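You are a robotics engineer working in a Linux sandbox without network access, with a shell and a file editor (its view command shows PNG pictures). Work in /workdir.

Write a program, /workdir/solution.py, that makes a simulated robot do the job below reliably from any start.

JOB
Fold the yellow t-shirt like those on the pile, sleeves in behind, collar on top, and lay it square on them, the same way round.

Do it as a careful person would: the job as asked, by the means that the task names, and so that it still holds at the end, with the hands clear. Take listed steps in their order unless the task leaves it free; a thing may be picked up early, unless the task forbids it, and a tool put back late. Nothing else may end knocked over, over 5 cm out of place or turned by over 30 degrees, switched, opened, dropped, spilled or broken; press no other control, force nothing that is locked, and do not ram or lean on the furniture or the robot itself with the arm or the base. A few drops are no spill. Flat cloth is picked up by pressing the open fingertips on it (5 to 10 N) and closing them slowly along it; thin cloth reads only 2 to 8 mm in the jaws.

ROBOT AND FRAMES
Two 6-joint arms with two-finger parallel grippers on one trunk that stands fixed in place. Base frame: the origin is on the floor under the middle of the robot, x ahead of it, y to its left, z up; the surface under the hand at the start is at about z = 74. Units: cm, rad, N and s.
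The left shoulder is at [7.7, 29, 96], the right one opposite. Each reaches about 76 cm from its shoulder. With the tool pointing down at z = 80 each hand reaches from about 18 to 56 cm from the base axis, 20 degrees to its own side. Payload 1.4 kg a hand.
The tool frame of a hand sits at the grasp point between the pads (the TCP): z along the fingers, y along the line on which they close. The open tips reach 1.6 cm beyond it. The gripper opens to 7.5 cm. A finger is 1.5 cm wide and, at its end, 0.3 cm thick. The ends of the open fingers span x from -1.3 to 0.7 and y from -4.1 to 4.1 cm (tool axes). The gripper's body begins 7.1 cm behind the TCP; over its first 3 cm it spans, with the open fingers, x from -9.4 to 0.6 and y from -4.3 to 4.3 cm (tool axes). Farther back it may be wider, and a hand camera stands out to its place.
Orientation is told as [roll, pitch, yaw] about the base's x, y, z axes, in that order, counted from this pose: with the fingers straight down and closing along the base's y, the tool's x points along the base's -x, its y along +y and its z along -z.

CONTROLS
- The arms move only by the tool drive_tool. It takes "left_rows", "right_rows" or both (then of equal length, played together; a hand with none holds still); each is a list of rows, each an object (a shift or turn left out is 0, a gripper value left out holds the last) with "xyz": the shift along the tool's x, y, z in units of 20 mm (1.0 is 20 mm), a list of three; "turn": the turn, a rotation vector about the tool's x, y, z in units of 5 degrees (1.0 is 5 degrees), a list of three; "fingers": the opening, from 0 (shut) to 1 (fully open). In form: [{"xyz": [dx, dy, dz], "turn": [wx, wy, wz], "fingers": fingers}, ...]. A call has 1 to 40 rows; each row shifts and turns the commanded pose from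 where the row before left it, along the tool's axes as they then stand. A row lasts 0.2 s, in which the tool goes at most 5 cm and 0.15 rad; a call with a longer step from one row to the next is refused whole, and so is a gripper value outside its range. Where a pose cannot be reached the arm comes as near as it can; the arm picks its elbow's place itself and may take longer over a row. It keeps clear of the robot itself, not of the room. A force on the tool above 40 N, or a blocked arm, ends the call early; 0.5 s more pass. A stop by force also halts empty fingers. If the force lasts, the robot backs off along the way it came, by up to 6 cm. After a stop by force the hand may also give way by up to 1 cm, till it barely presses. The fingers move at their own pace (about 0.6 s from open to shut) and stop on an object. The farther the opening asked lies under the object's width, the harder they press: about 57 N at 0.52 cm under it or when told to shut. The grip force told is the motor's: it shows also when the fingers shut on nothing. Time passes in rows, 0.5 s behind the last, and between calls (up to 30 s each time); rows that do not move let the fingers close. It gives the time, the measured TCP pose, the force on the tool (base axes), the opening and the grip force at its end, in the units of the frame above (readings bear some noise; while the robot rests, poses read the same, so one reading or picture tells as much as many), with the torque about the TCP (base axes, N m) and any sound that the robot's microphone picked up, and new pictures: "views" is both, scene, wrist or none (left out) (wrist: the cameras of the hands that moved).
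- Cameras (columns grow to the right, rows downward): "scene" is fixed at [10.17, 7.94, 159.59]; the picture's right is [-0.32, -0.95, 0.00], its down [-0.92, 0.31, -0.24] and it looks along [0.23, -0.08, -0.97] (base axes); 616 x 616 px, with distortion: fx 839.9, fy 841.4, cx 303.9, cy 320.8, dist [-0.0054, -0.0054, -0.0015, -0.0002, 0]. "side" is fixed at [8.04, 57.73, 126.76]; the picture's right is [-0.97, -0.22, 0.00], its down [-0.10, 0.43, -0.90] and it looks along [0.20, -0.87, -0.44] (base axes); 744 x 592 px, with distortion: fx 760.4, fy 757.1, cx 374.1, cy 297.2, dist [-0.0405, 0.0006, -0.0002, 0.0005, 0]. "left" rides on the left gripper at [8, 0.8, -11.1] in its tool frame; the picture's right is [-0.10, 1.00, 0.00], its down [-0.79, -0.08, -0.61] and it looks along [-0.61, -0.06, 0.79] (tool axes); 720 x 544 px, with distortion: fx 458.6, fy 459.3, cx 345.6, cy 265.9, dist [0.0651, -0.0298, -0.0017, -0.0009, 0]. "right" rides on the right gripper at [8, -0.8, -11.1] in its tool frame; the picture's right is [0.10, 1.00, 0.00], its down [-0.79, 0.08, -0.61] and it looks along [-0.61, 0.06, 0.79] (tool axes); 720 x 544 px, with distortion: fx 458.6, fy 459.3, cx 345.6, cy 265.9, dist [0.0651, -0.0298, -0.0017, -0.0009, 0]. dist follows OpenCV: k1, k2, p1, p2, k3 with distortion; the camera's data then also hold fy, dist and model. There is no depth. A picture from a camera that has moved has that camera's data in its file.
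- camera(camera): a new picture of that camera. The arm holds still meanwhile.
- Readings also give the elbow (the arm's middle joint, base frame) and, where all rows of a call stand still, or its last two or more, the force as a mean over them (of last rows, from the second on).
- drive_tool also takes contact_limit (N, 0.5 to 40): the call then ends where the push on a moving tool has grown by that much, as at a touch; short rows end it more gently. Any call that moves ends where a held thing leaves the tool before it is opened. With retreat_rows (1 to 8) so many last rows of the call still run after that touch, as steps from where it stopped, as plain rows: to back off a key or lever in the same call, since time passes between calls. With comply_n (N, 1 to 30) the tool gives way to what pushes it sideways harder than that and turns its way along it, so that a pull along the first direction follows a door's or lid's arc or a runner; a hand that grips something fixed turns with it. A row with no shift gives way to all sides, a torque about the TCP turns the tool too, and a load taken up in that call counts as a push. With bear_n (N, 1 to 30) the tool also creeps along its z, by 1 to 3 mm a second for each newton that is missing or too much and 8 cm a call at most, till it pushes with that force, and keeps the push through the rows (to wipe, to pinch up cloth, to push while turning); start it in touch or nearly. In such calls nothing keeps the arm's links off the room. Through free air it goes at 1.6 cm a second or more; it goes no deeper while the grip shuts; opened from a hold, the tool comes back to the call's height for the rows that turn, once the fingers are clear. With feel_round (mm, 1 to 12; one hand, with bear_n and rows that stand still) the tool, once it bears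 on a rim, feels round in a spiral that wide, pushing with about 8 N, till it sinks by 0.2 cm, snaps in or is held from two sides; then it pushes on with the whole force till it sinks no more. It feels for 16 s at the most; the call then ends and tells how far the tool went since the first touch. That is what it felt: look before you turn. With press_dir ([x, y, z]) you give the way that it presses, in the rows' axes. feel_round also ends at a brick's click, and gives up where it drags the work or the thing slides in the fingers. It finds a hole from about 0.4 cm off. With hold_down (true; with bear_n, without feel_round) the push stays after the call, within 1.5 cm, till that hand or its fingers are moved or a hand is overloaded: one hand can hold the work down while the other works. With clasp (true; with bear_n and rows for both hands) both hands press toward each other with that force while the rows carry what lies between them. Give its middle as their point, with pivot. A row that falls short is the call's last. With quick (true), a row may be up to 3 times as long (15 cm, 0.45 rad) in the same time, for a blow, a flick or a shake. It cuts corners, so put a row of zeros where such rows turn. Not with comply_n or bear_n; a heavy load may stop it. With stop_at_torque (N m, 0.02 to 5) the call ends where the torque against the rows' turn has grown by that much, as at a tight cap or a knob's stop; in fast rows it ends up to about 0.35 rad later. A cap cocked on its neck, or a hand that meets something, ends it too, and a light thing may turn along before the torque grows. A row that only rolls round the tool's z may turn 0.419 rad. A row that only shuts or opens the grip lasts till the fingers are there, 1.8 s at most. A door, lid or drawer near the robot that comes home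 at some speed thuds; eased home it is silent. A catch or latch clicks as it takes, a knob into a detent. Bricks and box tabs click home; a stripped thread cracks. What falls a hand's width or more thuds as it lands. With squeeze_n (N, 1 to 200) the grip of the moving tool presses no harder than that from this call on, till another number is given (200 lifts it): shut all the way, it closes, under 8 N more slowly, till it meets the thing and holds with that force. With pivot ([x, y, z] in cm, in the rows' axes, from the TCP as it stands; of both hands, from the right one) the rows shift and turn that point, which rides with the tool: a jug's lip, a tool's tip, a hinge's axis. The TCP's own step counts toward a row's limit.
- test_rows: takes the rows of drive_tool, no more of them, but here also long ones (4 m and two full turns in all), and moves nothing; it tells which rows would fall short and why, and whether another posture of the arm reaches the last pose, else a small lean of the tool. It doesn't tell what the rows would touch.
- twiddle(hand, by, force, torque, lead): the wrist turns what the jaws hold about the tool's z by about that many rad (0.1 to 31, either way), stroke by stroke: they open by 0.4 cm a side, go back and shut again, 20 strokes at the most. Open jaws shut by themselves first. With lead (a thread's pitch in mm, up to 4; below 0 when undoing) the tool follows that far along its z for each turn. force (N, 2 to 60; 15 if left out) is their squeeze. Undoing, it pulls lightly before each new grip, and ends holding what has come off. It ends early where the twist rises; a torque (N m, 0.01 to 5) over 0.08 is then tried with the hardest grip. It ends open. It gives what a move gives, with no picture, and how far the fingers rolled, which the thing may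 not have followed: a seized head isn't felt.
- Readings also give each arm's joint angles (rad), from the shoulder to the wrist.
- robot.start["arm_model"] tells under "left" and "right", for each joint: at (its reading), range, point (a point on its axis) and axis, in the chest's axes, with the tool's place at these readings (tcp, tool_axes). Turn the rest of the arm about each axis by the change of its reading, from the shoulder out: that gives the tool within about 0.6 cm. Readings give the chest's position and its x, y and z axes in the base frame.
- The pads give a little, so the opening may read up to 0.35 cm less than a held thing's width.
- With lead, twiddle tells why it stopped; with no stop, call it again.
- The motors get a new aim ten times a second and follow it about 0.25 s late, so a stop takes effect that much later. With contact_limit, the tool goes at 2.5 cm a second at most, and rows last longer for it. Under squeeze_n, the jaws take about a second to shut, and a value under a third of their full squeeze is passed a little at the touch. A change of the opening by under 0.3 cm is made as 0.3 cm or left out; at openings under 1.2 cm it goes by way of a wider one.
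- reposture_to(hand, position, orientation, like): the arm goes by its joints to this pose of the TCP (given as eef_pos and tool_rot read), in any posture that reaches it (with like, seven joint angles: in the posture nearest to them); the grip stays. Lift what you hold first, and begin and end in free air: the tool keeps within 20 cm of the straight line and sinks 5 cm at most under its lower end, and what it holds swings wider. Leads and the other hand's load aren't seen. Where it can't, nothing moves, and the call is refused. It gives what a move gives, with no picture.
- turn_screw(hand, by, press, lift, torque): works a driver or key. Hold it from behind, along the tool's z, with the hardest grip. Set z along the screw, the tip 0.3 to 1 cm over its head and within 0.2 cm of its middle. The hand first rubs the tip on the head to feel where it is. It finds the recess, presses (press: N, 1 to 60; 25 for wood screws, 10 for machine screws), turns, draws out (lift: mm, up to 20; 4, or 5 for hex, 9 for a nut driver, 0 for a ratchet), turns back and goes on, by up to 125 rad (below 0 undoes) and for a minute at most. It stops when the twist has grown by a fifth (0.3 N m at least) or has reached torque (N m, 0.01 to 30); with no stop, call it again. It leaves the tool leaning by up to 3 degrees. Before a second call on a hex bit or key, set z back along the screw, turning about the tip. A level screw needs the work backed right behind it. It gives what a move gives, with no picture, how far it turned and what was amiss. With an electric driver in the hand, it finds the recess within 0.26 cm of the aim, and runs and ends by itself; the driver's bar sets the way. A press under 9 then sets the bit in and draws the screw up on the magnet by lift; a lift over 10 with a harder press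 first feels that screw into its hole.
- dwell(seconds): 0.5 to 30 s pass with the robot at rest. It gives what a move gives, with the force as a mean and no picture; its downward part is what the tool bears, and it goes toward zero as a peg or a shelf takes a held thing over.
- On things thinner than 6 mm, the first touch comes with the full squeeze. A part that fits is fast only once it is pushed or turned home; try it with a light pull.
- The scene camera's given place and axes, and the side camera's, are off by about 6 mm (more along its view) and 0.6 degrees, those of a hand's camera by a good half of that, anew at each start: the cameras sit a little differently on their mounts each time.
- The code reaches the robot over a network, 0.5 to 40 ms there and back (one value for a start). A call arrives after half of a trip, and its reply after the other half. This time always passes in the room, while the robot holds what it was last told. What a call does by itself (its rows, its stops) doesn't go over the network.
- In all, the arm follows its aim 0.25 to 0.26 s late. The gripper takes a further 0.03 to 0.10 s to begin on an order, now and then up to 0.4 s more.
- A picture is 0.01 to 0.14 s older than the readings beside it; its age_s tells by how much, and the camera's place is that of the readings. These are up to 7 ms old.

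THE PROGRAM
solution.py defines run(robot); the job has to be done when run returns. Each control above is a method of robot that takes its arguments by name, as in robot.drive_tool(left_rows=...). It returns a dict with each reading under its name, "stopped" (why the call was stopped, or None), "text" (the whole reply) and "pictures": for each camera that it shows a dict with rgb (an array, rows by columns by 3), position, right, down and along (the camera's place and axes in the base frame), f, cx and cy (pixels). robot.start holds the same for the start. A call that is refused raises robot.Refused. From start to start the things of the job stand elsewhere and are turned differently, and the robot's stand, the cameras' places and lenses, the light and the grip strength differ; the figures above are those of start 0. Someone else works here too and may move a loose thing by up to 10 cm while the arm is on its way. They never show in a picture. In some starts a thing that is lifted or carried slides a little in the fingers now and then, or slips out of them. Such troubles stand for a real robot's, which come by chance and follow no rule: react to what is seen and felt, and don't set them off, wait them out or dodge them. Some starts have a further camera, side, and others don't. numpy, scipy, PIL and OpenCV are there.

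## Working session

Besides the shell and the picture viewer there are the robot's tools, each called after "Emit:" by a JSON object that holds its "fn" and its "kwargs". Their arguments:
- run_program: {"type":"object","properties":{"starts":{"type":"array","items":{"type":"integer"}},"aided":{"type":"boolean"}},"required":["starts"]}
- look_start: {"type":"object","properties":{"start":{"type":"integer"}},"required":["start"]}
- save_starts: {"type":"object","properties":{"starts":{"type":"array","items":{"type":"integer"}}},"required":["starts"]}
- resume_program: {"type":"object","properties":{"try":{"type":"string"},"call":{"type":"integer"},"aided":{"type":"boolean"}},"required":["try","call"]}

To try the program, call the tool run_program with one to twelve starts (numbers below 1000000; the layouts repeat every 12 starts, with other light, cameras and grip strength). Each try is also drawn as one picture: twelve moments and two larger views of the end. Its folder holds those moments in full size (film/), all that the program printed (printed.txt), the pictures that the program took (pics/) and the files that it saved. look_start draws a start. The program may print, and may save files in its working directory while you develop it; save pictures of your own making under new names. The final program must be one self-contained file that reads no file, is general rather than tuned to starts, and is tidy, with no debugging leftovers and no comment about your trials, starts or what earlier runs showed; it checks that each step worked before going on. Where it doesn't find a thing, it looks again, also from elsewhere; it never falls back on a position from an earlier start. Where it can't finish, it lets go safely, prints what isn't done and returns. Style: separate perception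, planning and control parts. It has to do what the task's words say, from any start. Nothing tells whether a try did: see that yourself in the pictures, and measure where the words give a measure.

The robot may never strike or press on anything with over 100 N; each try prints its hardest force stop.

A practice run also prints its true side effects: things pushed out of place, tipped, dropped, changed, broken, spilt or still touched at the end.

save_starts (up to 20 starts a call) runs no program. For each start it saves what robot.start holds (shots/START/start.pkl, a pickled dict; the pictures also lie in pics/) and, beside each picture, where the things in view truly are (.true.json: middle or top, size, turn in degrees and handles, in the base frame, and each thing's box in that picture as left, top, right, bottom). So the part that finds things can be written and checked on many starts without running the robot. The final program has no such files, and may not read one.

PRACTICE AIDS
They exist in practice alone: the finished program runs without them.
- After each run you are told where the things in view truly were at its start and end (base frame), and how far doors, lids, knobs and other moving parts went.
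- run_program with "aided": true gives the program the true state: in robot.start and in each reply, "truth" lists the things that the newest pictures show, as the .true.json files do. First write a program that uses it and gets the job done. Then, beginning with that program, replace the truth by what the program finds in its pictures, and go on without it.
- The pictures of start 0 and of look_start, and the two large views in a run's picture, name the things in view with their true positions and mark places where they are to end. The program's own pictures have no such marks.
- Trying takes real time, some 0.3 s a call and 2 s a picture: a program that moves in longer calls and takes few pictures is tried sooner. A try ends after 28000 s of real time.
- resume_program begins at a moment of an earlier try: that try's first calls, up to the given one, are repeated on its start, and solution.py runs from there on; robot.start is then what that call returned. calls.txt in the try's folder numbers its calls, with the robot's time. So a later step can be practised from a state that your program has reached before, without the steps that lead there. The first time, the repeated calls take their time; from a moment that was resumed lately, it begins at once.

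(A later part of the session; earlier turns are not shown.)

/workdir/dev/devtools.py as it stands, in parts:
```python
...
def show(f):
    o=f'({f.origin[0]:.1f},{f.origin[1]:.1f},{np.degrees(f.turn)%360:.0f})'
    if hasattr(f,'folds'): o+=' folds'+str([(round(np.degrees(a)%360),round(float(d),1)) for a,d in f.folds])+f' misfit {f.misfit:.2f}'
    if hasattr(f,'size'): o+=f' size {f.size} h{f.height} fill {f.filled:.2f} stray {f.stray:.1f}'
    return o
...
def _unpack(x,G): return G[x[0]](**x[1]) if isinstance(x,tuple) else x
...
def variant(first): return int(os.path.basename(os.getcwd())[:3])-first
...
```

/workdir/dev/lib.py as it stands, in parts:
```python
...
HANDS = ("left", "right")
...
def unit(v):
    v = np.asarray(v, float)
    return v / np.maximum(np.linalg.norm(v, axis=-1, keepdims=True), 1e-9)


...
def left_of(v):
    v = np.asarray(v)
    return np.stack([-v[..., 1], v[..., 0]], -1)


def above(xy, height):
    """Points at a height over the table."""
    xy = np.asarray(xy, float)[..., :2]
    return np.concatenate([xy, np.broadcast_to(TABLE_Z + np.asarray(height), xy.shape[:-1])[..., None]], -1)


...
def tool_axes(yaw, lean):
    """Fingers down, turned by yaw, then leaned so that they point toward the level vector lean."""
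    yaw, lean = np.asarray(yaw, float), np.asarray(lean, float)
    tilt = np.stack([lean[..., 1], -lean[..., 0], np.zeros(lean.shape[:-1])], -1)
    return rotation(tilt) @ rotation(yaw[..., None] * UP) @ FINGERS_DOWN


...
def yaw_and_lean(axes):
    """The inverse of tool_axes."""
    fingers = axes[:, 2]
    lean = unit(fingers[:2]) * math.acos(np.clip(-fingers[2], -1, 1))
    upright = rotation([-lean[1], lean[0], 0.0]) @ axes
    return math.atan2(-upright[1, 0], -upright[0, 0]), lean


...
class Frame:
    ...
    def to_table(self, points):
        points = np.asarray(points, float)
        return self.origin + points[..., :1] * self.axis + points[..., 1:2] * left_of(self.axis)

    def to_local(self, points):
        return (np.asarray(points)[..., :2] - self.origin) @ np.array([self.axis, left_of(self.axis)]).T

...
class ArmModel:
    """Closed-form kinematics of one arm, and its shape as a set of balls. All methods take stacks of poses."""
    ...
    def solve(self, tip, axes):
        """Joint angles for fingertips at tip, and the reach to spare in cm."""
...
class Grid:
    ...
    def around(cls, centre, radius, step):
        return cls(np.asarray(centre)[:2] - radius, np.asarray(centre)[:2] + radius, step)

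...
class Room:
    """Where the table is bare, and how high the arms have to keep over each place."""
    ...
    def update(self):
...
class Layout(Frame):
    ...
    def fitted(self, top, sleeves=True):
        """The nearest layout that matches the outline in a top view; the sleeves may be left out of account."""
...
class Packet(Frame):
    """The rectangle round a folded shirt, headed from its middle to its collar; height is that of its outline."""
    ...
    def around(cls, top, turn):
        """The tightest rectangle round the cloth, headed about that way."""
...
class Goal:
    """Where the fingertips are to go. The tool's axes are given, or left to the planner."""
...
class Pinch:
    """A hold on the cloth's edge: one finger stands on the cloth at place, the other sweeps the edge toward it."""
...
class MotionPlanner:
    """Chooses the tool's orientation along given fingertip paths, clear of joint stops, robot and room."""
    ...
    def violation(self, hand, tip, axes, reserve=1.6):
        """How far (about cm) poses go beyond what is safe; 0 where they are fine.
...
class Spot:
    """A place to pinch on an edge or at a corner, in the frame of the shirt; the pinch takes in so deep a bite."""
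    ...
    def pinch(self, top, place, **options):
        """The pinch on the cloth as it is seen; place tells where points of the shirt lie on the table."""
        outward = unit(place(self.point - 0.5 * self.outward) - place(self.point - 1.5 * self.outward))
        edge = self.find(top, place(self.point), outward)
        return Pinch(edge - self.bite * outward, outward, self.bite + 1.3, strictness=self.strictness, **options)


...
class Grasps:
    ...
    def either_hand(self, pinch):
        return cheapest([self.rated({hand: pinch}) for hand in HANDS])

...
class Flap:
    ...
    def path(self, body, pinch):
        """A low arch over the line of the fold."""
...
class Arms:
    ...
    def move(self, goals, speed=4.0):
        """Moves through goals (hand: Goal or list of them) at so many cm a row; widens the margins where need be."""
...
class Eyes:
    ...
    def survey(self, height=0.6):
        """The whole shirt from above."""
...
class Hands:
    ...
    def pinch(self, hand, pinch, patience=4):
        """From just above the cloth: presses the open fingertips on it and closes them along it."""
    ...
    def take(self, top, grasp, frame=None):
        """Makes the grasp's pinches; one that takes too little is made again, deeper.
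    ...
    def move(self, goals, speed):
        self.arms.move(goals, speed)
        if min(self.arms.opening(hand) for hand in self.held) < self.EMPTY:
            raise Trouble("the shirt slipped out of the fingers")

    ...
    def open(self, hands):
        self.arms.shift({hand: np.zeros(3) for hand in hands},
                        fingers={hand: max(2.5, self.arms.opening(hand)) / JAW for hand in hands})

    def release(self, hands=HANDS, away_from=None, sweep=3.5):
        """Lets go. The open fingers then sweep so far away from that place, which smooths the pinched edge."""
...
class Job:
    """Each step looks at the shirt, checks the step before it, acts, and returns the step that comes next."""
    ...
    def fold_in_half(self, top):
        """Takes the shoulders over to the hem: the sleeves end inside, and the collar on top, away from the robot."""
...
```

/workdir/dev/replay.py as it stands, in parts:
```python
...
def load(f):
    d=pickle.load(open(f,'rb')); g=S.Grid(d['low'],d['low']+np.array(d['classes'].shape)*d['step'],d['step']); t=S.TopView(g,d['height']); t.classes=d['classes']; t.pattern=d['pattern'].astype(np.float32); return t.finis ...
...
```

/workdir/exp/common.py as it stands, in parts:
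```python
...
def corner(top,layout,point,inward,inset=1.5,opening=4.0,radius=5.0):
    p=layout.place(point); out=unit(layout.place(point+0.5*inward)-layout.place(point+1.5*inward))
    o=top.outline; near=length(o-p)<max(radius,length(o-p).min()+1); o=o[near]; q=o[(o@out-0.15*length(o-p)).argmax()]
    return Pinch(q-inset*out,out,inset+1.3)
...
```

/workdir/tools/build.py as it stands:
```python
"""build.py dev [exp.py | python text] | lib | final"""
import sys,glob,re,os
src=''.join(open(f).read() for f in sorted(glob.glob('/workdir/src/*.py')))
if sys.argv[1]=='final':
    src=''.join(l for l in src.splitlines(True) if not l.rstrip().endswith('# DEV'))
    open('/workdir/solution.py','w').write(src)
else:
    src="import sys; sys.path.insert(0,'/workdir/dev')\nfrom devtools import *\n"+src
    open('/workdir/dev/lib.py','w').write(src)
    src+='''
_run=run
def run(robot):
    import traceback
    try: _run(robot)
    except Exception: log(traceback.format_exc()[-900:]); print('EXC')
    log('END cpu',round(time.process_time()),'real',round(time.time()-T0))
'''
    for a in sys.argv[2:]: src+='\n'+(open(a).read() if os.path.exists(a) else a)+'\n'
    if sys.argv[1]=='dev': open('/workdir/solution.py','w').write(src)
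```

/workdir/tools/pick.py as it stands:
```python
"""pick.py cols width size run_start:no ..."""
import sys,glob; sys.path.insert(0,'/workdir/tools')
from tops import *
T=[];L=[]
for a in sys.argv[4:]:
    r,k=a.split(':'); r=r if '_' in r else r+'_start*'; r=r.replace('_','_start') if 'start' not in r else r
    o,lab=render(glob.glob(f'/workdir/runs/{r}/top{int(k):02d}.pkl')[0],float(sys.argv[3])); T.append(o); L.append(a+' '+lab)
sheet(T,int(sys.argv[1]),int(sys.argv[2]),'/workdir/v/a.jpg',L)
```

View /workdir/v/a.jpg

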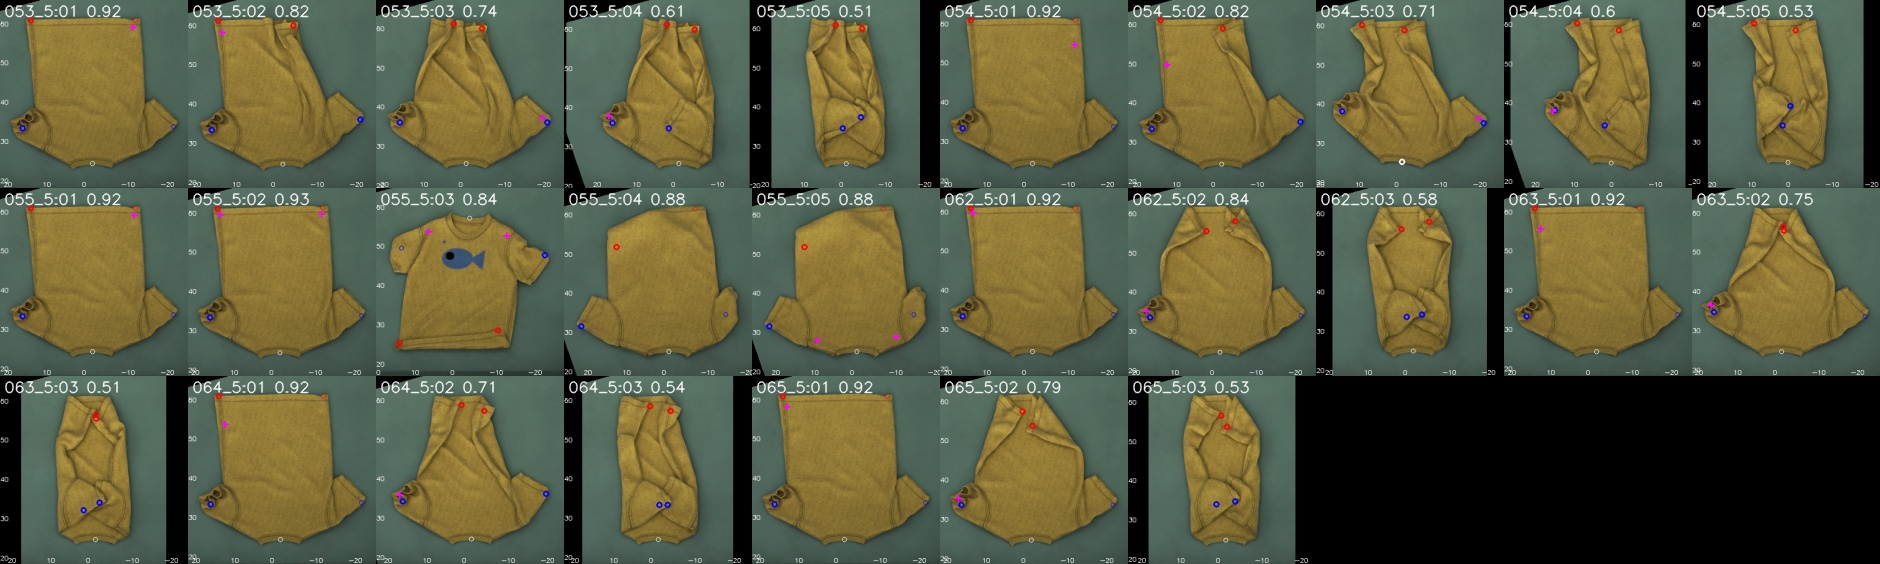

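```bash
cd /workdir && python3 tools/pick.py 6 310 48 056_5:2 057_5:2 058_5:2 059_5:2 060_5:2 061_5:2; grep -h "t=" runs/069_start5/log.txt | head -24 | cut -c1-150; grep -n "FLAP" -A14 runs/081_start29/log.txt | head -34 | cut -c1-150
```

```text
t=347.9 (5s) l:[28.6 44.1 99.9] e[ 0.6 0.1 -0.1] 2.0d F[-2. -1. -1.] w7.48 r:[ 28.2 -43.9 100.1] e[0.2 0.1 0.1] 1.2d F[-2. -0. -1.] w7.45  
t=352.3 (4s) r:[ 54.9 -13.7 78.5] e[-0.6 -0.1 -0.2] 1.9d F[-5. -2. 0.] w3.35  
t=353.0 (0s) r:[ 55.3 -13.8 78.5] e[-0.3 -0.2 -0.2] 1.2d F[-4. -1. 0.] w3.35  
t=354.3 (1s) r:[ 55.9 -13.3 76.5] e[-0.3 -0.2 -0.2] 1.3d F[-5. -3. 0.] w3.35  
t=358.4 (7s) r:[ 56.4 -12.  74. ] e[ 0.2 -0.6 -0. ] 1.3d F[-6. -3. 8.] w0.2  
t=360.5 (5s) r:[53.5 -6.9 75.5] e[-0.4 -0.2 -0.5] 1.0d F[-1. -2. 1.] w0.2  
t=361.4 (2s) r:[53.4 -7. 75.2] e[-0.3 -0.2 -0.6] 1.0d F[ 0. -1. 0.] w2.49  
t=363.6 (3s) r:[52.6 -3.5 81.1] e[ 0.  0. -0.7] 0.5d F[ 1. 1. -1.] w2.49  
t=367.9 (2s) r:[ 28.3 -43.7 100.3] e[0.3 0.3 0.3] 0.9d F[-0. -0. -0.] w7.5  
t=371.9 (2s) l:[54.5 14.5 79.3] e[-0.3 0.1 0.5] 1.9d F[0. 0. 1.] w3.32  
t=372.6 (0s) l:[55. 14.5 79.2] e[0.2 0. 0.4] 0.4d F[ 1. -1. 0.] w3.32  
t=374.1 (1s) l:[55. 14.3 76.6] e[0.3 0.1 0.5] 0.3d F[0. 0. 0.] w3.32  
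t=377.8 (6s) l:[55.5 12.9 74.3] e[ 0.7 0.3 -0. ] 1.2d F[-6. 3. 7.] w0.18  
t=379.9 (5s) l:[53.9 6.9 75.7] e[ 0.5 -0.1 -0.3] 0.4d F[1. 1. 2.] w0.18  
t=380.8 (2s) l:[53.9 6.9 75.6] e[ 0.5 -0.1 -0.4] 0.4d F[-0. 1. 2.] w2.48  
t=383.0 (5s) l:[52.7 3.6 81.3] e[ 0.2 0. -1.1] 0.9d F[ 5. -4. -1.] w2.48  
t=387.3 (2s) l:[28.4 44. 99.1] e[ 0.3 -0. -0.7] 1.2d F[-1. -0. -2.] w7.5  
t=391.7 (3s) l:[54.6 14.2 78.7] e[-0.2 0.1 -0.1] 1.7d F[-2. 2. 1.] w3.28  
t=392.4 (0s) l:[55. 14.1 78.6] e[ 0.2 0. -0.2] 0.3d F[1. 1. 1.] w3.28  
t=393.7 (1s) l:[55. 13.7 76.7] e[ 0.3 0.1 -0.1] 0.3d F[-0. 1. 1.] w3.28  
t=397.8 (8s) l:[55.5 12.4 74.3] e[ 0.7 0.4 -0. ] 1.1d F[-5. 3. 7.] w0.2  
t=399.9 (5s) l:[53.8 7.2 75.5] e[ 0.4 -0.1 -0.5] 0.3d F[ 1. -0. 1.] w0.2  
t=400.8 (2s) l:[53.9 7.2 75.4] e[ 0.5 -0.1 -0.5] 0.4d F[-4. 4. 1.] w2.49  
t=403.0 (5s) l:[52.5 4.1 81.4] e[ 0.  0.1 -0.7] 0.7d F[ 4. -3. -0.] w2.49  
157:  FLAP [-16.3  14.1]
158-  pinch {'right': (array([ 59.3, -11.5]), 0.0, array([30., -1.]))} 0.28
159-t=236.2 (5s) r:[ 59. -13.3 79.1] e[-0.2 -0.2 0.3] 1.5d F[0. 1. 1.] w3.09  
160-t=236.9 (1s) r:[ 59.5 -13.4 79.2] e[ 0.3 -0.3 0.4] 0.1d F[0. 0. 1.] w3.09  
161-  close right [-0.3 -0.4] 0.75
162-t=238.3 (3s) r:[ 59.4 -13.1 76.5] e[ 0.3 -0.5 0.4] 0.3d F[-1. -0. 1.] w3.09  
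163-t=242.2 (20s) r:[ 60.5 -11.9 74.4] e[ 1.3 -0.7 0. ] 2.8d F[-4. -2. 7.] w0.17  
164-  HELD [0.17] 0.0
165-t=244.5 (14s) r:[58. -5.8 75.2] e[ 0.2 -0.3 -0.6] 1.0d F[-4. -3. 1.] w0.17  
166-t=245.8 (7s) r:[58. -5.9 75.3] e[ 0.3 -0.4 -0.5] 1.2d F[-2. -0. 3.] w2.44  
167-t=248.0 (13s) r:[57.5 -2.7 81.1] e[ 0.3 -0.3 -0.6] 1.6d F[ 0. 0. -2.] w2.46  
168:  FLAP [-16.3 -14.1]
169-  pinch {'left': (array([60. , 13.4]), 0.0, array([24., -1.]))} 0.18
170-t=252.5 (7s) r:[ 28. -43.6 99.6] e[ 0.  0.4 -0.4] 1.1d F[-0. -0. -1.] w7.48  
171-t=256.7 (4s) l:[60.6 14.8 79.5] e[ 0.4 -0.1 0.5] 2.0d F[-5. 2. 1.] w3.07  
172-t=257.4 (1s) l:[60.6 14.8 79.5] e[ 0.5 -0.1 0.5] 1.3d F[-2. 0. 0.] w3.07  
173-  close left [-0.3  0.4] 0.58
174-t=258.8 (2s) l:[59.7 14.8 76.5] e[0. 0. 0.5] 0.6d F[1. 0. 1.] w3.07  
175-t=262.6 (17s) l:[60.8 13.4 74.1] e[ 1.2 0.1 -0.1] 2.3d F[-4. 3. 8.] w0.19  
176-  HELD [0.19] 0.0
177-t=264.6 (14s) l:[58.3 6.7 74.9] e[ 0.2 -0.1 -0.6] 0.8d F[-4. 2. 0.] w0.19  
178-t=265.6 (7s) l:[58.3 6.7 75. ] e[ 0.3 -0.1 -0.5] 0.5d F[-2. 1. 1.] w2.5  
179-t=267.8 (15s) l:[57.8 3.3 80.8] e[ 0.4 -0.1 -0.6] 1.4d F[ 1. -0. -2.] w2.5  
180-STEP fold_sides t 267.8 call 193
181-t=272.0 (4s) l:[28.1 44.1 99. ] e[ 0.1 0. -0.7] 1.1d F[-0. 0. -1.] w7.5  
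182-  T [[60.2, 4.0, 76.4], [59.4, -5.3, 76.0], [35.4, -18.5, 76.0], [36.6, 18.1, 74.1]] [26.3, 1.9, 74.2] 0.8 77.2
--
184:  FLAP [ 6.9 21.7]
185-  pinch {'right': (array([ 35.8, -18.1]), 0.0, array([0., 0.]))} 0.01
186-t=275.8 (5s) r:[ 35.2 -20.1 78.8] e[-0.5 -0.3 -0. ] 1.2d F[-1. -1. -0.] w3.46  
187-t=276.6 (0s) r:[ 35.5 -19.9 78.6] e[-0.3 -0.1 -0.2] 0.6d F[1. 0. 2.] w3.46  
188-  close right [-0.1  0. ] 0.6
189-t=277.8 (2s) r:[ 35.9 -19.9 76.4] e[-0.2 -0.1 -0.2] 0.5d F[-0. -0. 1.] w3.46  
190-t=282.7 (28s) r:[ 35.9 -18.6 74.3] e[-0.3 -0.6 -0. ] 1.1d F[-1. -3. 9.] w0.21  
```

View /workdir/v/a.jpg

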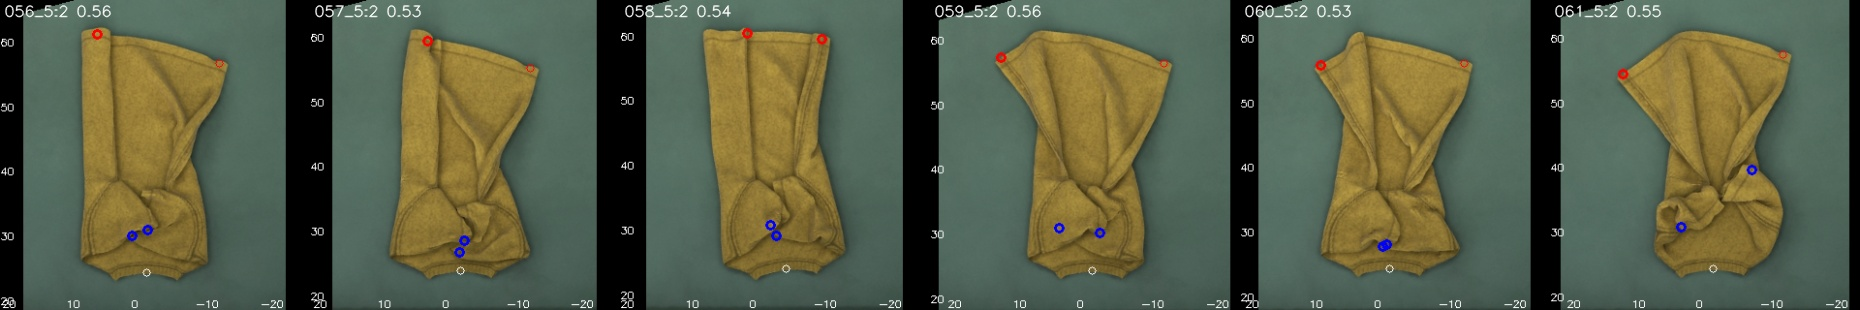

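```bash
cd /workdir && cat > exp/q2.py <<'E'
def op(job,top,body,pinch,way,sweep=3.5,speed=2.0):
    """way(u0,v0) -> list of (u,v,z,pitch)"""
    grasp=job.grasps.either_hand(pinch); (hand,pinch),=grasp.pinches.items()
    job.hands.take(top,grasp); A=job.arms
    yaw,lean=yaw_and_lean(A.told[hand][1]); u0,v0=body.to_local(pinch.place); side=np.sign(v0); out=side*left_of(body.axis)
    along=(lean@body.axis)*body.axis
    pts=way(u0,abs(v0)); log('  from',round(u0,1),round(v0,1),np.array(pts).round(1).tolist())
    goals=[Goal(above(body.to_table((u,side*v)),z),tool_axes(yaw,along+p*out)) for u,v,z,p in pts]
    try: job.hands.move({hand:goals},speed)
    except NoWay:
        log('  free axes'); job.hands.move({hand:[Goal(g.tip,yaw=yaw,lean=along+p[3]*out) for g,p in zip(goals,pts)]},speed)
    job.hands.release(away_from=A.told[hand][0][:2]+5*out,sweep=sweep)
def sleeve(line=8.3,du=1.0,bias=0.0,hi=0.3,pitch=0.6):
    def f(job,top,body,side):
        c=body.to_local(top.outline); c=c[(c[:,0]>-2)&(side*c[:,1]>15)]; n=unit([bias,side]); tip=c[np.abs(c@n-(c@n).max())<0.4].mean(0)
        o=unit([bias*0.4,side]); out=body.to_table(o)-body.origin
        def way(u,v):
            a=2*(v-line)-1; peak=2.6+hi*a
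            return [(u+du*k,v-a*k,z,pitch*p) for k,z,p in ((0.17,0.55*peak,0.2),(0.5,peak,0.6),(0.87,0.65*peak+0.3,1),(1,2.0,1))]
        op(job,top,body,Pinch(body.to_table(tip)-2.2*out,out,3.5,strictness=6),way)
    return f
def hem(kind='side',end=5.5,du=0.5,over=0.0,peak=5.0,pitch=0.9,back=2.5,bite=1.8,sweep=3.0):
    def f(job,top,body,side):
        c=body.to_local(top.outline); c=c[c[:,0]<-8]; corner=c[(c@unit([-0.6,side])).argmax()]
        if side*corner[1]<11: return log('  hem done',corner)
        if kind=='side': pinch=Spot(corner+(back,0),np.array([0,side]),edge_at,bite,6.0).pinch(top,body.to_table)
        else: pinch=Spot(corner,unit([-0.7,side]),corner_near,2.2,6.0).pinch(top,body.to_table)
        def way(u,v):
            a=v-end; pts=[(u,v-0.1*a,0.6*peak,0.2*pitch),(u+du/2,v-0.6*a,peak,0.7*pitch)]
            if over: pts+=[(u+du,end-over,peak,pitch),(u+du,end-0.8*over,0.7*peak,pitch)]
            else: pts+=[(u+du,end,0.75*peak,pitch)]
            return pts+[(u+du,end,2.2,pitch)]
        op(job,top,body,pinch,way,sweep)
    return f
def check_flat(job):
    top=job.eyes.survey(); body=job.expected.fitted(top,sleeves=False).fitted(top,sleeves=False); job.expected=body
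    for ops in V[variant(FIRST)%len(V)]:
        for side,o in zip((1,-1),ops):
            if o: o(job,top,body,side)
        top=job.eyes.survey()
    log('  STRIP',show(Packet.around(top,body.turn)))
    if CFG.get('go'): return job.fold_in_half(top)
Job.check_flat=check_flat
E
cat > exp/v.py <<'E'
FIRST=82
V=[[(sleeve(du=1),sleeve(du=1)),(hem('side'),hem('corner'))],
   [(sleeve(du=2.2,bias=-0.5),sleeve(du=2.2,bias=-0.5)),(hem('side',over=4),hem('side',over=4,pitch=0.5))],
   [(sleeve(du=0,bias=-0.9),sleeve(du=0,bias=-0.9)),(hem('corner',over=3),hem('side',back=5,du=0))],
   [(hem('side',over=4,du=2,end=6),hem('corner',over=3,du=2,end=6)),(sleeve(du=2.5),sleeve(du=2.5))]]
E
python3 tools/build.py dev "CFG['stop']=('spread',)" exp/q2.py exp/v.py
```

```text
(no output)
```

Emit:
{"fn": "resume_program", "kwargs": {"try": "081_start29", "call": 162, "aided": true}}

```text
start 29: the program ran to its end; ended at 331 s after 70 calls; force stops 0; side effects: none; picture: runs/082_start29/film.png
truly, at the start (base frame, cm): yellow t-shirt middle [38.1, -11.4, 76.2], its own corners (two of the hem, then the upper outer ends) [[31.6, -14.7, 75.7], [32.6, -11.6, 74.1], [37.8, -14.3, 74.1], [35.1, -0.2, 74.1]], the middle of its top edge [41.9, -10.6, 74.4], 24% lying open; folded red t-shirt middle [29.7, -39.1, 79.1], turned -88.0 degrees; folded white t-shirt middle [29.7, -39.6, 77.0], turned -87.0 degrees; folded blue t-shirt middle [30.2, -39.1, 75.0], turned -90.0 degrees
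truly, at the end (base frame, cm): yellow t-shirt middle [43.5, 1.2, 74.7], its own corners (two of the hem, then the upper outer ends) [[62.3, 13.4, 75.4], [60.2, -4.4, 76.0], [35.7, 2.9, 74.6], [38.2, 2.5, 76.9]], the middle of its top edge [26.0, 1.4, 74.2], 61% lying open; folded red t-shirt middle [29.7, -39.1, 79.1], turned -88.0 degrees; folded white t-shirt middle [29.7, -39.6, 77.0], turned -87.0 degrees; folded blue t-shirt middle [30.2, -39.1, 75.0], turned -90.0 degrees
```

Emit:
{"fn": "resume_program", "kwargs": {"try": "081_start29", "call": 162}}

```text
start 29: the program ran to its end; ended at 309 s after 58 calls; force stops 0; side effects: none; picture: runs/083_start29/film.png
truly, at the start (base frame, cm): yellow t-shirt middle [38.1, -11.4, 76.2], its own corners (two of the hem, then the upper outer ends) [[31.6, -14.7, 75.7], [32.6, -11.6, 74.1], [37.8, -14.3, 74.1], [35.1, -0.2, 74.1]], the middle of its top edge [41.9, -10.6, 74.4], 24% lying open; folded red t-shirt middle [29.7, -39.1, 79.1], turned -88.0 degrees; folded white t-shirt middle [29.7, -39.6, 77.0], turned -87.0 degrees; folded blue t-shirt middle [30.2, -39.1, 75.0], turned -90.0 degrees
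truly, at the end (base frame, cm): yellow t-shirt middle [42.7, 1.2, 74.7], its own corners (two of the hem, then the upper outer ends) [[60.7, 4.4, 76.5], [61.6, -8.6, 75.6], [33.7, 2.8, 74.9], [39.2, 7.5, 77.4]], the middle of its top edge [25.3, 1.8, 74.2], 59% lying open; folded red t-shirt middle [29.7, -39.1, 79.1], turned -88.0 degrees; folded white t-shirt middle [29.7, -39.6, 77.0], turned -87.0 degrees; folded blue t-shirt middle [30.2, -39.1, 75.0], turned -90.0 degrees
```

Emit:
{"fn": "resume_program", "kwargs": {"try": "081_start29", "call": 162}}

```text
start 29: the program ran to its end; ended at 317 s after 65 calls; force stops 0; side effects: none; picture: runs/084_start29/film.png
truly, at the start (base frame, cm): yellow t-shirt middle [38.1, -11.4, 76.2], its own corners (two of the hem, then the upper outer ends) [[31.6, -14.7, 75.7], [32.6, -11.6, 74.1], [37.8, -14.3, 74.1], [35.1, -0.2, 74.1]], the middle of its top edge [41.9, -10.6, 74.4], 24% lying open; folded red t-shirt middle [29.7, -39.1, 79.1], turned -88.0 degrees; folded white t-shirt middle [29.7, -39.6, 77.0], turned -87.0 degrees; folded blue t-shirt middle [30.2, -39.1, 75.0], turned -90.0 degrees
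truly, at the end (base frame, cm): yellow t-shirt middle [43.8, 1.4, 74.9], its own corners (two of the hem, then the upper outer ends) [[61.7, 2.7, 76.3], [61.1, -3.4, 75.6], [38.9, 0.1, 77.2], [38.9, 10.2, 77.1]], the middle of its top edge [26.1, 1.4, 74.2], 56% lying open; folded red t-shirt middle [29.7, -39.1, 79.1], turned -88.0 degrees; folded white t-shirt middle [29.7, -39.6, 77.0], turned -87.0 degrees; folded blue t-shirt middle [30.2, -39.1, 75.0], turned -90.0 degrees
```

Emit:
{"fn": "resume_program", "kwargs": {"try": "081_start29", "call": 162}}

```text
start 29: the program ran to its end; ended at 375 s after 101 calls; force stops 0; side effects: none; picture: runs/085_start29/film.png
truly, at the start (base frame, cm): yellow t-shirt middle [38.1, -11.4, 76.2], its own corners (two of the hem, then the upper outer ends) [[31.6, -14.7, 75.7], [32.6, -11.6, 74.1], [37.8, -14.3, 74.1], [35.1, -0.2, 74.1]], the middle of its top edge [41.9, -10.6, 74.4], 24% lying open; folded red t-shirt middle [29.7, -39.1, 79.1], turned -88.0 degrees; folded white t-shirt middle [29.7, -39.6, 77.0], turned -87.0 degrees; folded blue t-shirt middle [30.2, -39.1, 75.0], turned -90.0 degrees
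truly, at the end (base frame, cm): yellow t-shirt middle [44.4, 0.4, 74.7], its own corners (two of the hem, then the upper outer ends) [[61.1, 3.0, 75.5], [60.7, -2.0, 75.6], [36.8, 3.5, 75.1], [35.3, 4.0, 76.9]], the middle of its top edge [27.6, 1.3, 74.2], 56% lying open; folded red t-shirt middle [29.7, -39.1, 79.1], turned -88.0 degrees; folded white t-shirt middle [29.7, -39.6, 77.0], turned -87.0 degrees; folded blue t-shirt middle [30.2, -39.1, 75.0], turned -90.0 degrees
```

```bash
cd /workdir; cat > tools/row.sh <<'E'
# row.sh cols width size range runs...
c=$1; w=$2; s=$3; k=$4; shift 4; P=""
for r in "$@"; do for d in runs/${r}_start*; do for f in $(ls $d/top*.pkl | sed -n "${k}p"); do P="$P ${r}_${d##*start}:$(basename $f .pkl | cut -c4-)"; done; done; done
python3 tools/pick.py $c $w $s $P
E
grep -h "from\|STRIP\|TROUBLE\|free\|done\|Error" runs/08[2-5]*/log.txt | cut -c1-170; sh tools/row.sh 4 400 48 2,3 082 083 084 085
```

```text
  from 6.8 19.1 [[7.0, 15.6, 4.8, 0.1], [7.3, 8.8, 8.8, 0.4], [7.7, 1.2, 6.0, 0.6], [7.8, -1.5, 2.0, 0.6]]
  free axes
  from 5.3 -17.1 [[5.4, 14.3, 4.2, 0.1], [5.8, 8.8, 7.6, 0.4], [6.1, 2.7, 5.2, 0.6], [6.3, 0.5, 2.0, 0.6]]
  free axes
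  from -16.1 11.9 [[-16.1, 11.3, 3.0, 0.2], [-15.9, 8.1, 5.0, 0.6], [-15.6, 5.5, 3.8, 0.9], [-15.6, 5.5, 2.2, 0.9]]
  free axes
  from -15.8 -13.0 [[-15.8, 12.3, 3.0, 0.2], [-15.6, 8.5, 5.0, 0.6], [-15.3, 5.5, 3.8, 0.9], [-15.3, 5.5, 2.2, 0.9]]
  free axes
  TROUBLE a move ended early: stopped in row 4 (left hand): the held thing left the tool; the commanded pose is now the measured one
  from 6.7 18.9 [[7.1, 15.4, 4.7, 0.1], [7.8, 8.8, 8.6, 0.4], [8.6, 1.4, 5.9, 0.6], [8.9, -1.3, 2.0, 0.6]]
  free axes
  from 3.6 -16.4 [[4.0, 13.8, 3.9, 0.1], [4.7, 8.8, 7.1, 0.4], [5.5, 3.2, 4.9, 0.6], [5.8, 1.2, 2.0, 0.6]]
  free axes
  hem done [-18.6  11. ]
  from -14.5 -11.5 [[-14.5, 10.9, 3.0, 0.1], [-14.2, 7.9, 5.0, 0.4], [-14.0, 1.5, 5.0, 0.5], [-14.0, 2.3, 3.5, 0.5], [-14.0, 5.5, 2.2, 0.5]]
  free axes
  STRIP (43.9,1.2,176) size [38.2 20.8] h0.6 fill 0.94 stray 0.6
  from 5.2 17.4 [[5.2, 14.5, 4.3, 0.1], [5.2, 8.8, 7.7, 0.4], [5.2, 2.5, 5.3, 0.6], [5.2, 0.2, 2.0, 0.6]]
  free axes
  from 2.1 -15.3 [[2.1, 13.1, 3.6, 0.1], [2.1, 8.8, 6.5, 0.4], [2.1, 4.0, 4.5, 0.6], [2.1, 2.3, 2.0, 0.6]]
  free axes
  from -17.5 10.6 [[-17.5, 10.1, 3.0, 0.2], [-17.2, 7.6, 5.0, 0.6], [-17.0, 2.5, 5.0, 0.9], [-17.0, 3.1, 3.5, 0.9], [-17.0, 5.5, 2.2, 0.9]]
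  free axes
  from -14.0 -12.2 [[-14.0, 11.5, 3.0, 0.2], [-14.0, 8.2, 5.0, 0.6], [-14.0, 5.5, 3.8, 0.9], [-14.0, 5.5, 2.2, 0.9]]
  free axes
  STRIP (44.9,1.2,173) size [38.1 20.1] h0.6 fill 0.91 stray 1.0
  from -15.8 12.3 [[-15.8, 11.6, 3.0, 0.2], [-14.8, 8.5, 5.0, 0.6], [-13.8, 2.0, 5.0, 0.9], [-13.8, 2.8, 3.5, 0.9], [-13.8, 6.0, 2.2, 0.9]]
  free axes
  TROUBLE a pinch took no hold
  hem done [-19.2   7. ]
  from -16.2 -12.0 [[-16.2, 11.4, 3.0, 0.2], [-15.2, 8.4, 5.0, 0.6], [-14.2, 3.0, 5.0, 0.9], [-14.2, 3.6, 3.5, 0.9], [-14.2, 6.0, 2.2, 0.9]]
  free axes
  from 5.0 18.2 [[5.4, 15.0, 4.5, 0.1], [6.2, 8.8, 8.2, 0.4], [7.2, 1.8, 5.7, 0.6], [7.5, -0.6, 2.0, 0.6]]
  free axes
  from 5.3 -16.2 [[5.8, 13.7, 3.9, 0.1], [6.6, 8.8, 7.1, 0.4], [7.5, 3.3, 4.9, 0.6], [7.8, 1.4, 2.0, 0.6]]
  free axes
  STRIP (45.9,-0.1,173) size [37.9 19.9] h0.6 fill 0.91 stray 0.5
```

View /workdir/v/a.jpg

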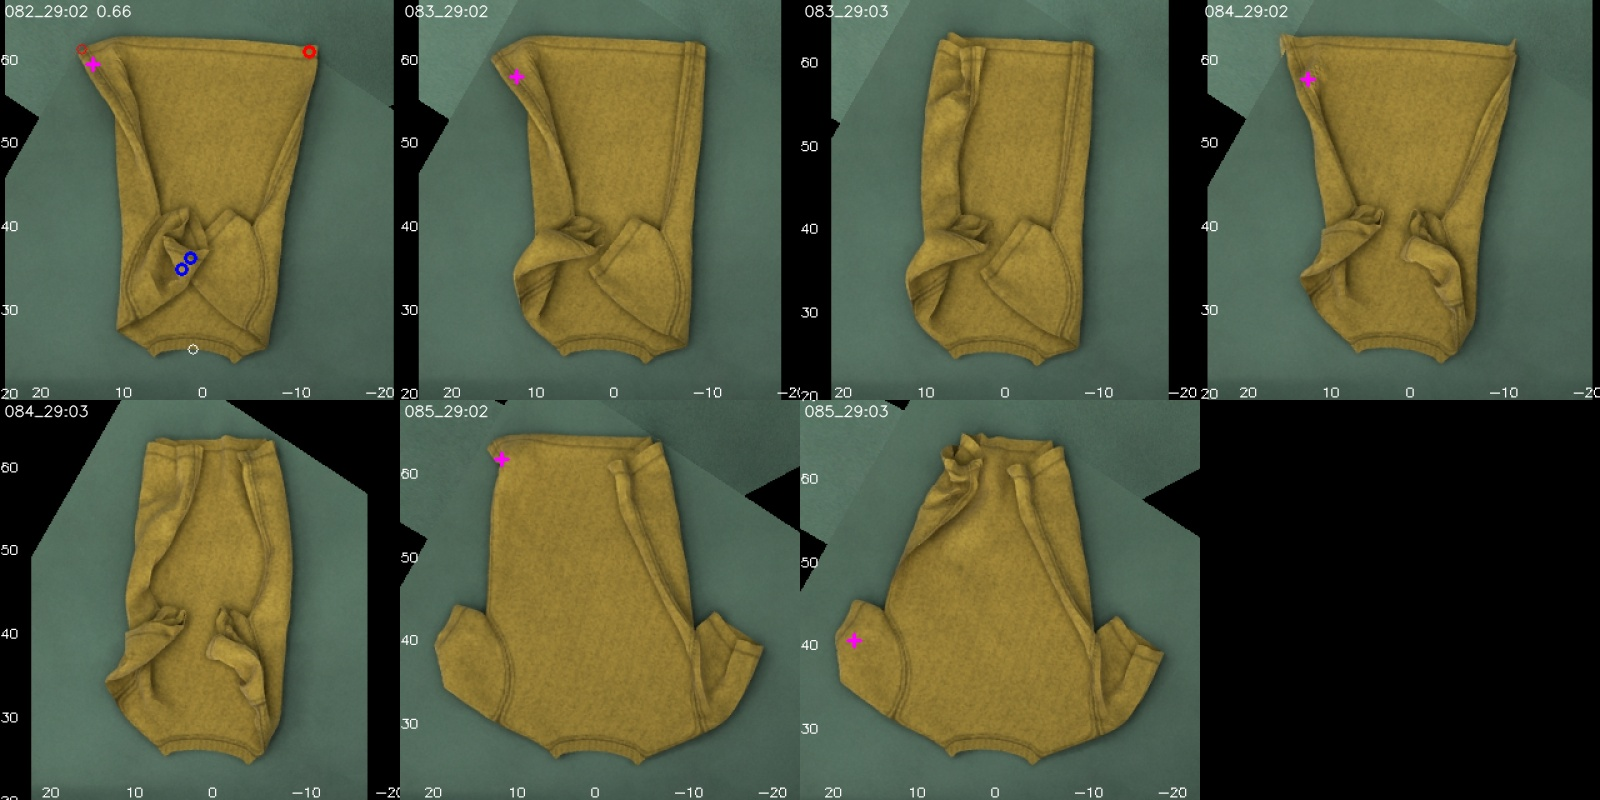

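```bash
cd /workdir; ls runs | tail -4; grep -v "^t=" runs/084_start29/log.txt | cut -c1-220 | head -40; grep -A12 "from -15.8 -13" runs/082_start29/log.txt | cut -c1-200; grep -B14 "pinch took no" runs/085_start29/log.txt | cut -c1-160
```

```text
082_start29
083_start29
084_start29
085_start29
resumed /workdir/runs/082_start29/state0162.pkl 0.0
STEP check_flat t 225.3 call 162
  fill [ 61.4 -11.9] [-0.1 -0.3] 0.79
  SURVEY 1 area 1131 t 233.5 cpu 2 real 12
  pinch {'right': (array([ 37.6, -16. ]), 0.0, array([0., 0.]))} 0.0
  close right [-0.1 -0.1] 0.69
  HELD [0.21] 0.0
  from 5.2 17.4 [[5.2, 14.5, 4.3, 0.1], [5.2, 8.8, 7.7, 0.4], [5.2, 2.5, 5.3, 0.6], [5.2, 0.2, 2.0, 0.6]]
  violation 16.53
  violation 18.93
  violation 21.58
  free axes
  pinch {'left': (array([41.7, 16.6]), 0.0, array([0., 0.]))} 0.0
  close left [-0.1  0.4] 0.53
  HELD [0.21] 0.0
  from 2.1 -15.3 [[2.1, 13.1, 3.6, 0.1], [2.1, 8.8, 6.5, 0.4], [2.1, 4.0, 4.5, 0.6], [2.1, 2.3, 2.0, 0.6]]
  violation 9.78
  violation 12.78
  violation 16.68
  free axes
  fill [ 61.7 -11.3] [-0.3 -0.3] 0.63
  SURVEY 2 area 802 t 277.4 cpu 5 real 110
  pinch {'right': (array([60.5, -9.9]), 0.0, array([30., 20.]))} 0.4
  close right [-0.3 -0.9] 0.57
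  HELD [0.21] 0.0
  from -17.5 10.6 [[-17.5, 10.1, 3.0, 0.2], [-17.2, 7.6, 5.0, 0.6], [-17.0, 2.5, 5.0, 0.9], [-17.0, 3.1, 3.5, 0.9], [-17.0, 5.5, 2.2, 0.9]]
  violation 23.91
  violation 26.31
  violation 28.91
  free axes
  pinch {'left': (array([57.7, 13. ]), 0.0, array([18., -1.]))} 0.1
  close left [-0.4  0.4] 0.52
  HELD [0.19] 0.0
  from -14.0 -12.2 [[-14.0, 11.5, 3.0, 0.2], [-14.0, 8.2, 5.0, 0.6], [-14.0, 5.5, 3.8, 0.9], [-14.0, 5.5, 2.2, 0.9]]
  violation 17.46
  violation 19.86
  violation 22.46
  free axes
  SURVEY 3 area 694 t 316.5 cpu 7 real 185
  STRIP (44.9,1.2,173) size [38.1 20.1] h0.6 fill 0.91 stray 1.0
  from -15.8 -13.0 [[-15.8, 12.3, 3.0, 0.2], [-15.6, 8.5, 5.0, 0.6], [-15.3, 5.5, 3.8, 0.9], [-15.3, 5.5, 2.2, 0.9]]
  violation 17.42
  violation 19.82
  violation 22.42
  free axes
t=328.3 (4s) l:[59.4 11.5 76.7] e[0. 0. 0.] 0.0d F[ 2. -1. -1.] w0.0 stopped in row 4 (left hand): the held thing left the tool; the commanded pose i 
  TROUBLE a move ended early: stopped in row 4 (left hand): the held thing left the tool; the commanded pose is now the measured one
t=329.3 (2s) l:[59.4 11.5 76.7] e[ 0. 0. -0.] 0.2d F[-0. 0. -0.] w2.5  
t=331.1 (4s) l:[59.6 11.4 82.8] e[ 0.2 -0.1 -0.3] 0.8d F[ 1. -1. -2.] w2.5  
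STEP spread t 331.1 call 232
END cpu 8 real 548
t=272.5 (3s) l:[63. 14.8 74.1] e[1.3 0.9 0.1] 3.2d F[4. 3. 7.] w2.48  
t=273.4 (3s) l:[62.4 14. 75.8] e[ 0.5 0. -0.5] 1.5d F[ 2. 0. -2.] w2.5  
t=274.4 (2s) l:[62.4 15.2 76.4] e[ 0.2 -0.1 -0.6] 1.2d F[ 0. -1. -2.] w4.41  
t=279.3 (11s) l:[61.7 13.7 74. ] e[ 0.9 0.2 -0. ] 1.9d F[2. 2. 7.] w0.0  
  weak left 0.0
t=280.3 (3s) l:[62.1 14.1 74.1] e[1.2 0.6 0. ] 3.0d F[1. 4. 5.] w2.48  
t=281.2 (3s) l:[61.5 13.4 75.7] e[ 0.4 -0.1 -0.6] 1.4d F[-0. -0. -1.] w2.5  
t=282.3 (3s) l:[62.6 14.9 77.1] e[ 0.4 -0.3 0. ] 1.9d F[-5. 1. 0.] w5.29  
t=287.9 (14s) l:[61.5 13.4 74. ] e[ 0.9 0.3 -0. ] 2.4d F[2. 3. 8.] w0.0  
  weak left 0.0
t=288.8 (3s) l:[61.9 13.8 74.1] e[1.3 0.7 0. ] 3.5d F[2. 4. 5.] w2.48  
t=289.8 (3s) l:[61.2 12.9 75.7] e[ 0.4 -0.1 -0.6] 1.4d F[ 1. -1. -2.] w2.5  
t=290.5 (1s) l:[61.1 13. 75.7] e[ 0.3 -0.1 -0.6] 1.1d F[ 2. 0. -2.] w2.5  
t=292.3 (2s) l:[61.2 12.9 82. ] e[ 0.3 -0.1 -0.6] 1.4d F[ 0. 0. -1.] w2.5  
  TROUBLE a pinch took no hold
```

```bash
cd /workdir && cat > /tmp/d.py <<'E'
import sys,pickle; sys.path[:0]=['/workdir/dev']
from lib import *
import devtools
st=pickle.load(open('/workdir/dev/models/29.pkl','rb')); s=pickle.load(open('/workdir/runs/082_start29/state0162.pkl','rb'))
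M={h:ArmModel(st,h) for h in HANDS}; room=Room(); room.seen=s['seen']; room.pile=devtools._unpack(s['pile'],globals()); room.update(); P=MotionPlanner(M,room)
print(np.degrees(M['right'].range).round())
for p in (0,0.3,0.6,0.9,1.1):
  for xy in ((37,0),(58,-4)):
    ax=tool_axes(0.0,np.array([0.4*(xy[0]>50),-p])); tip=above(xy,2.0); print(p,xy,P.violation('right',tip,ax).round(2),np.degrees(M['right'].solve(tip,ax)[0]).round(),yaw_and_lean(ax))
E
python3 /tmp/d.py; grep -n "def true_pose" -A22 src/b_cameras.py
```

```text
[[-148.  -88.  -12.  -74.  -88. -118.]
 [ 173.  118.  161.  102.   88.  118.]]
0 (37, 0) 0.0 [41. 53. 61. 66.  0. 41.] (-0.0, array([0., 0.]))
0 (58, -4) 1.5 [28. 80.  7. 72. 10. 26.] (-0.0, array([0.4, 0. ]))
0.3 (37, 0) 0.0 [45. 69. 32. 91. 12. 47.] (-0.0, array([ 0. , -0.3]))
0.3 (58, -4) 5.49 [32. 85.  0. 84. 27. 30.] (5.1897747519805435e-18, array([ 0.4, -0.3]))
0.6 (37, 0) 12.23 [ 49.  88.   0. 119.  22.  54.] (-0.0, array([ 0. , -0.6]))
0.6 (58, -4) 10.1 [36. 87.  0. 95. 41. 37.] (3.367887412941263e-17, array([ 0.4, -0.6]))
0.9 (37, 0) 23.42 [ 52.  93.   0. 131.  29.  64.] (-0.0, array([ 0. , -0.9]))
0.9 (58, -4) 19.63 [ 39.  91.   0. 110.  54.  50.] (3.1703466968662937e-18, array([ 0.4, -0.9]))
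1.1 (37, 0) 32.09 [ 53.  97.   0. 140.  33.  71.] (-0.0, array([ 0. , -1.1]))
1.1 (58, -4) 31.76 [ 40.  95.   0. 124.  60.  63.] (-1.394337617397567e-17, array([ 0.4, -1.1]))
92:    def true_pose(self, hand, tip, axes):
93-        """The pose that a hand has where it reads so."""
94-        shift, turn = self.error_at(hand, tip, axes)
95-        return tip + shift, turn @ axes
96-
97-    def read_pose(self, hand, tip, axes):
98-        """What a hand reads where it has that pose."""
99-        read = tip, axes
100-        for _ in range(3):
101-            shift, turn = self.error_at(hand, *read)
102-            read = tip - shift, turn.T @ axes
103-        return read
104-
105-    def effects(self, view):
106-        """The camera's turn and shift for each error."""
107-        if view.hand_pose is None:
108-            return np.eye(6)
109-        tip, axes = view.hand_pose
110-        joints = self.twists(view.name, tip, axes)
111-        joints[:, 3:] += np.cross(joints[:, :3], view.given[0] - tip)
112-        return np.vstack([joints, np.kron(np.eye(2), axes.T)])
113-
114-    def apply(self, view):
```

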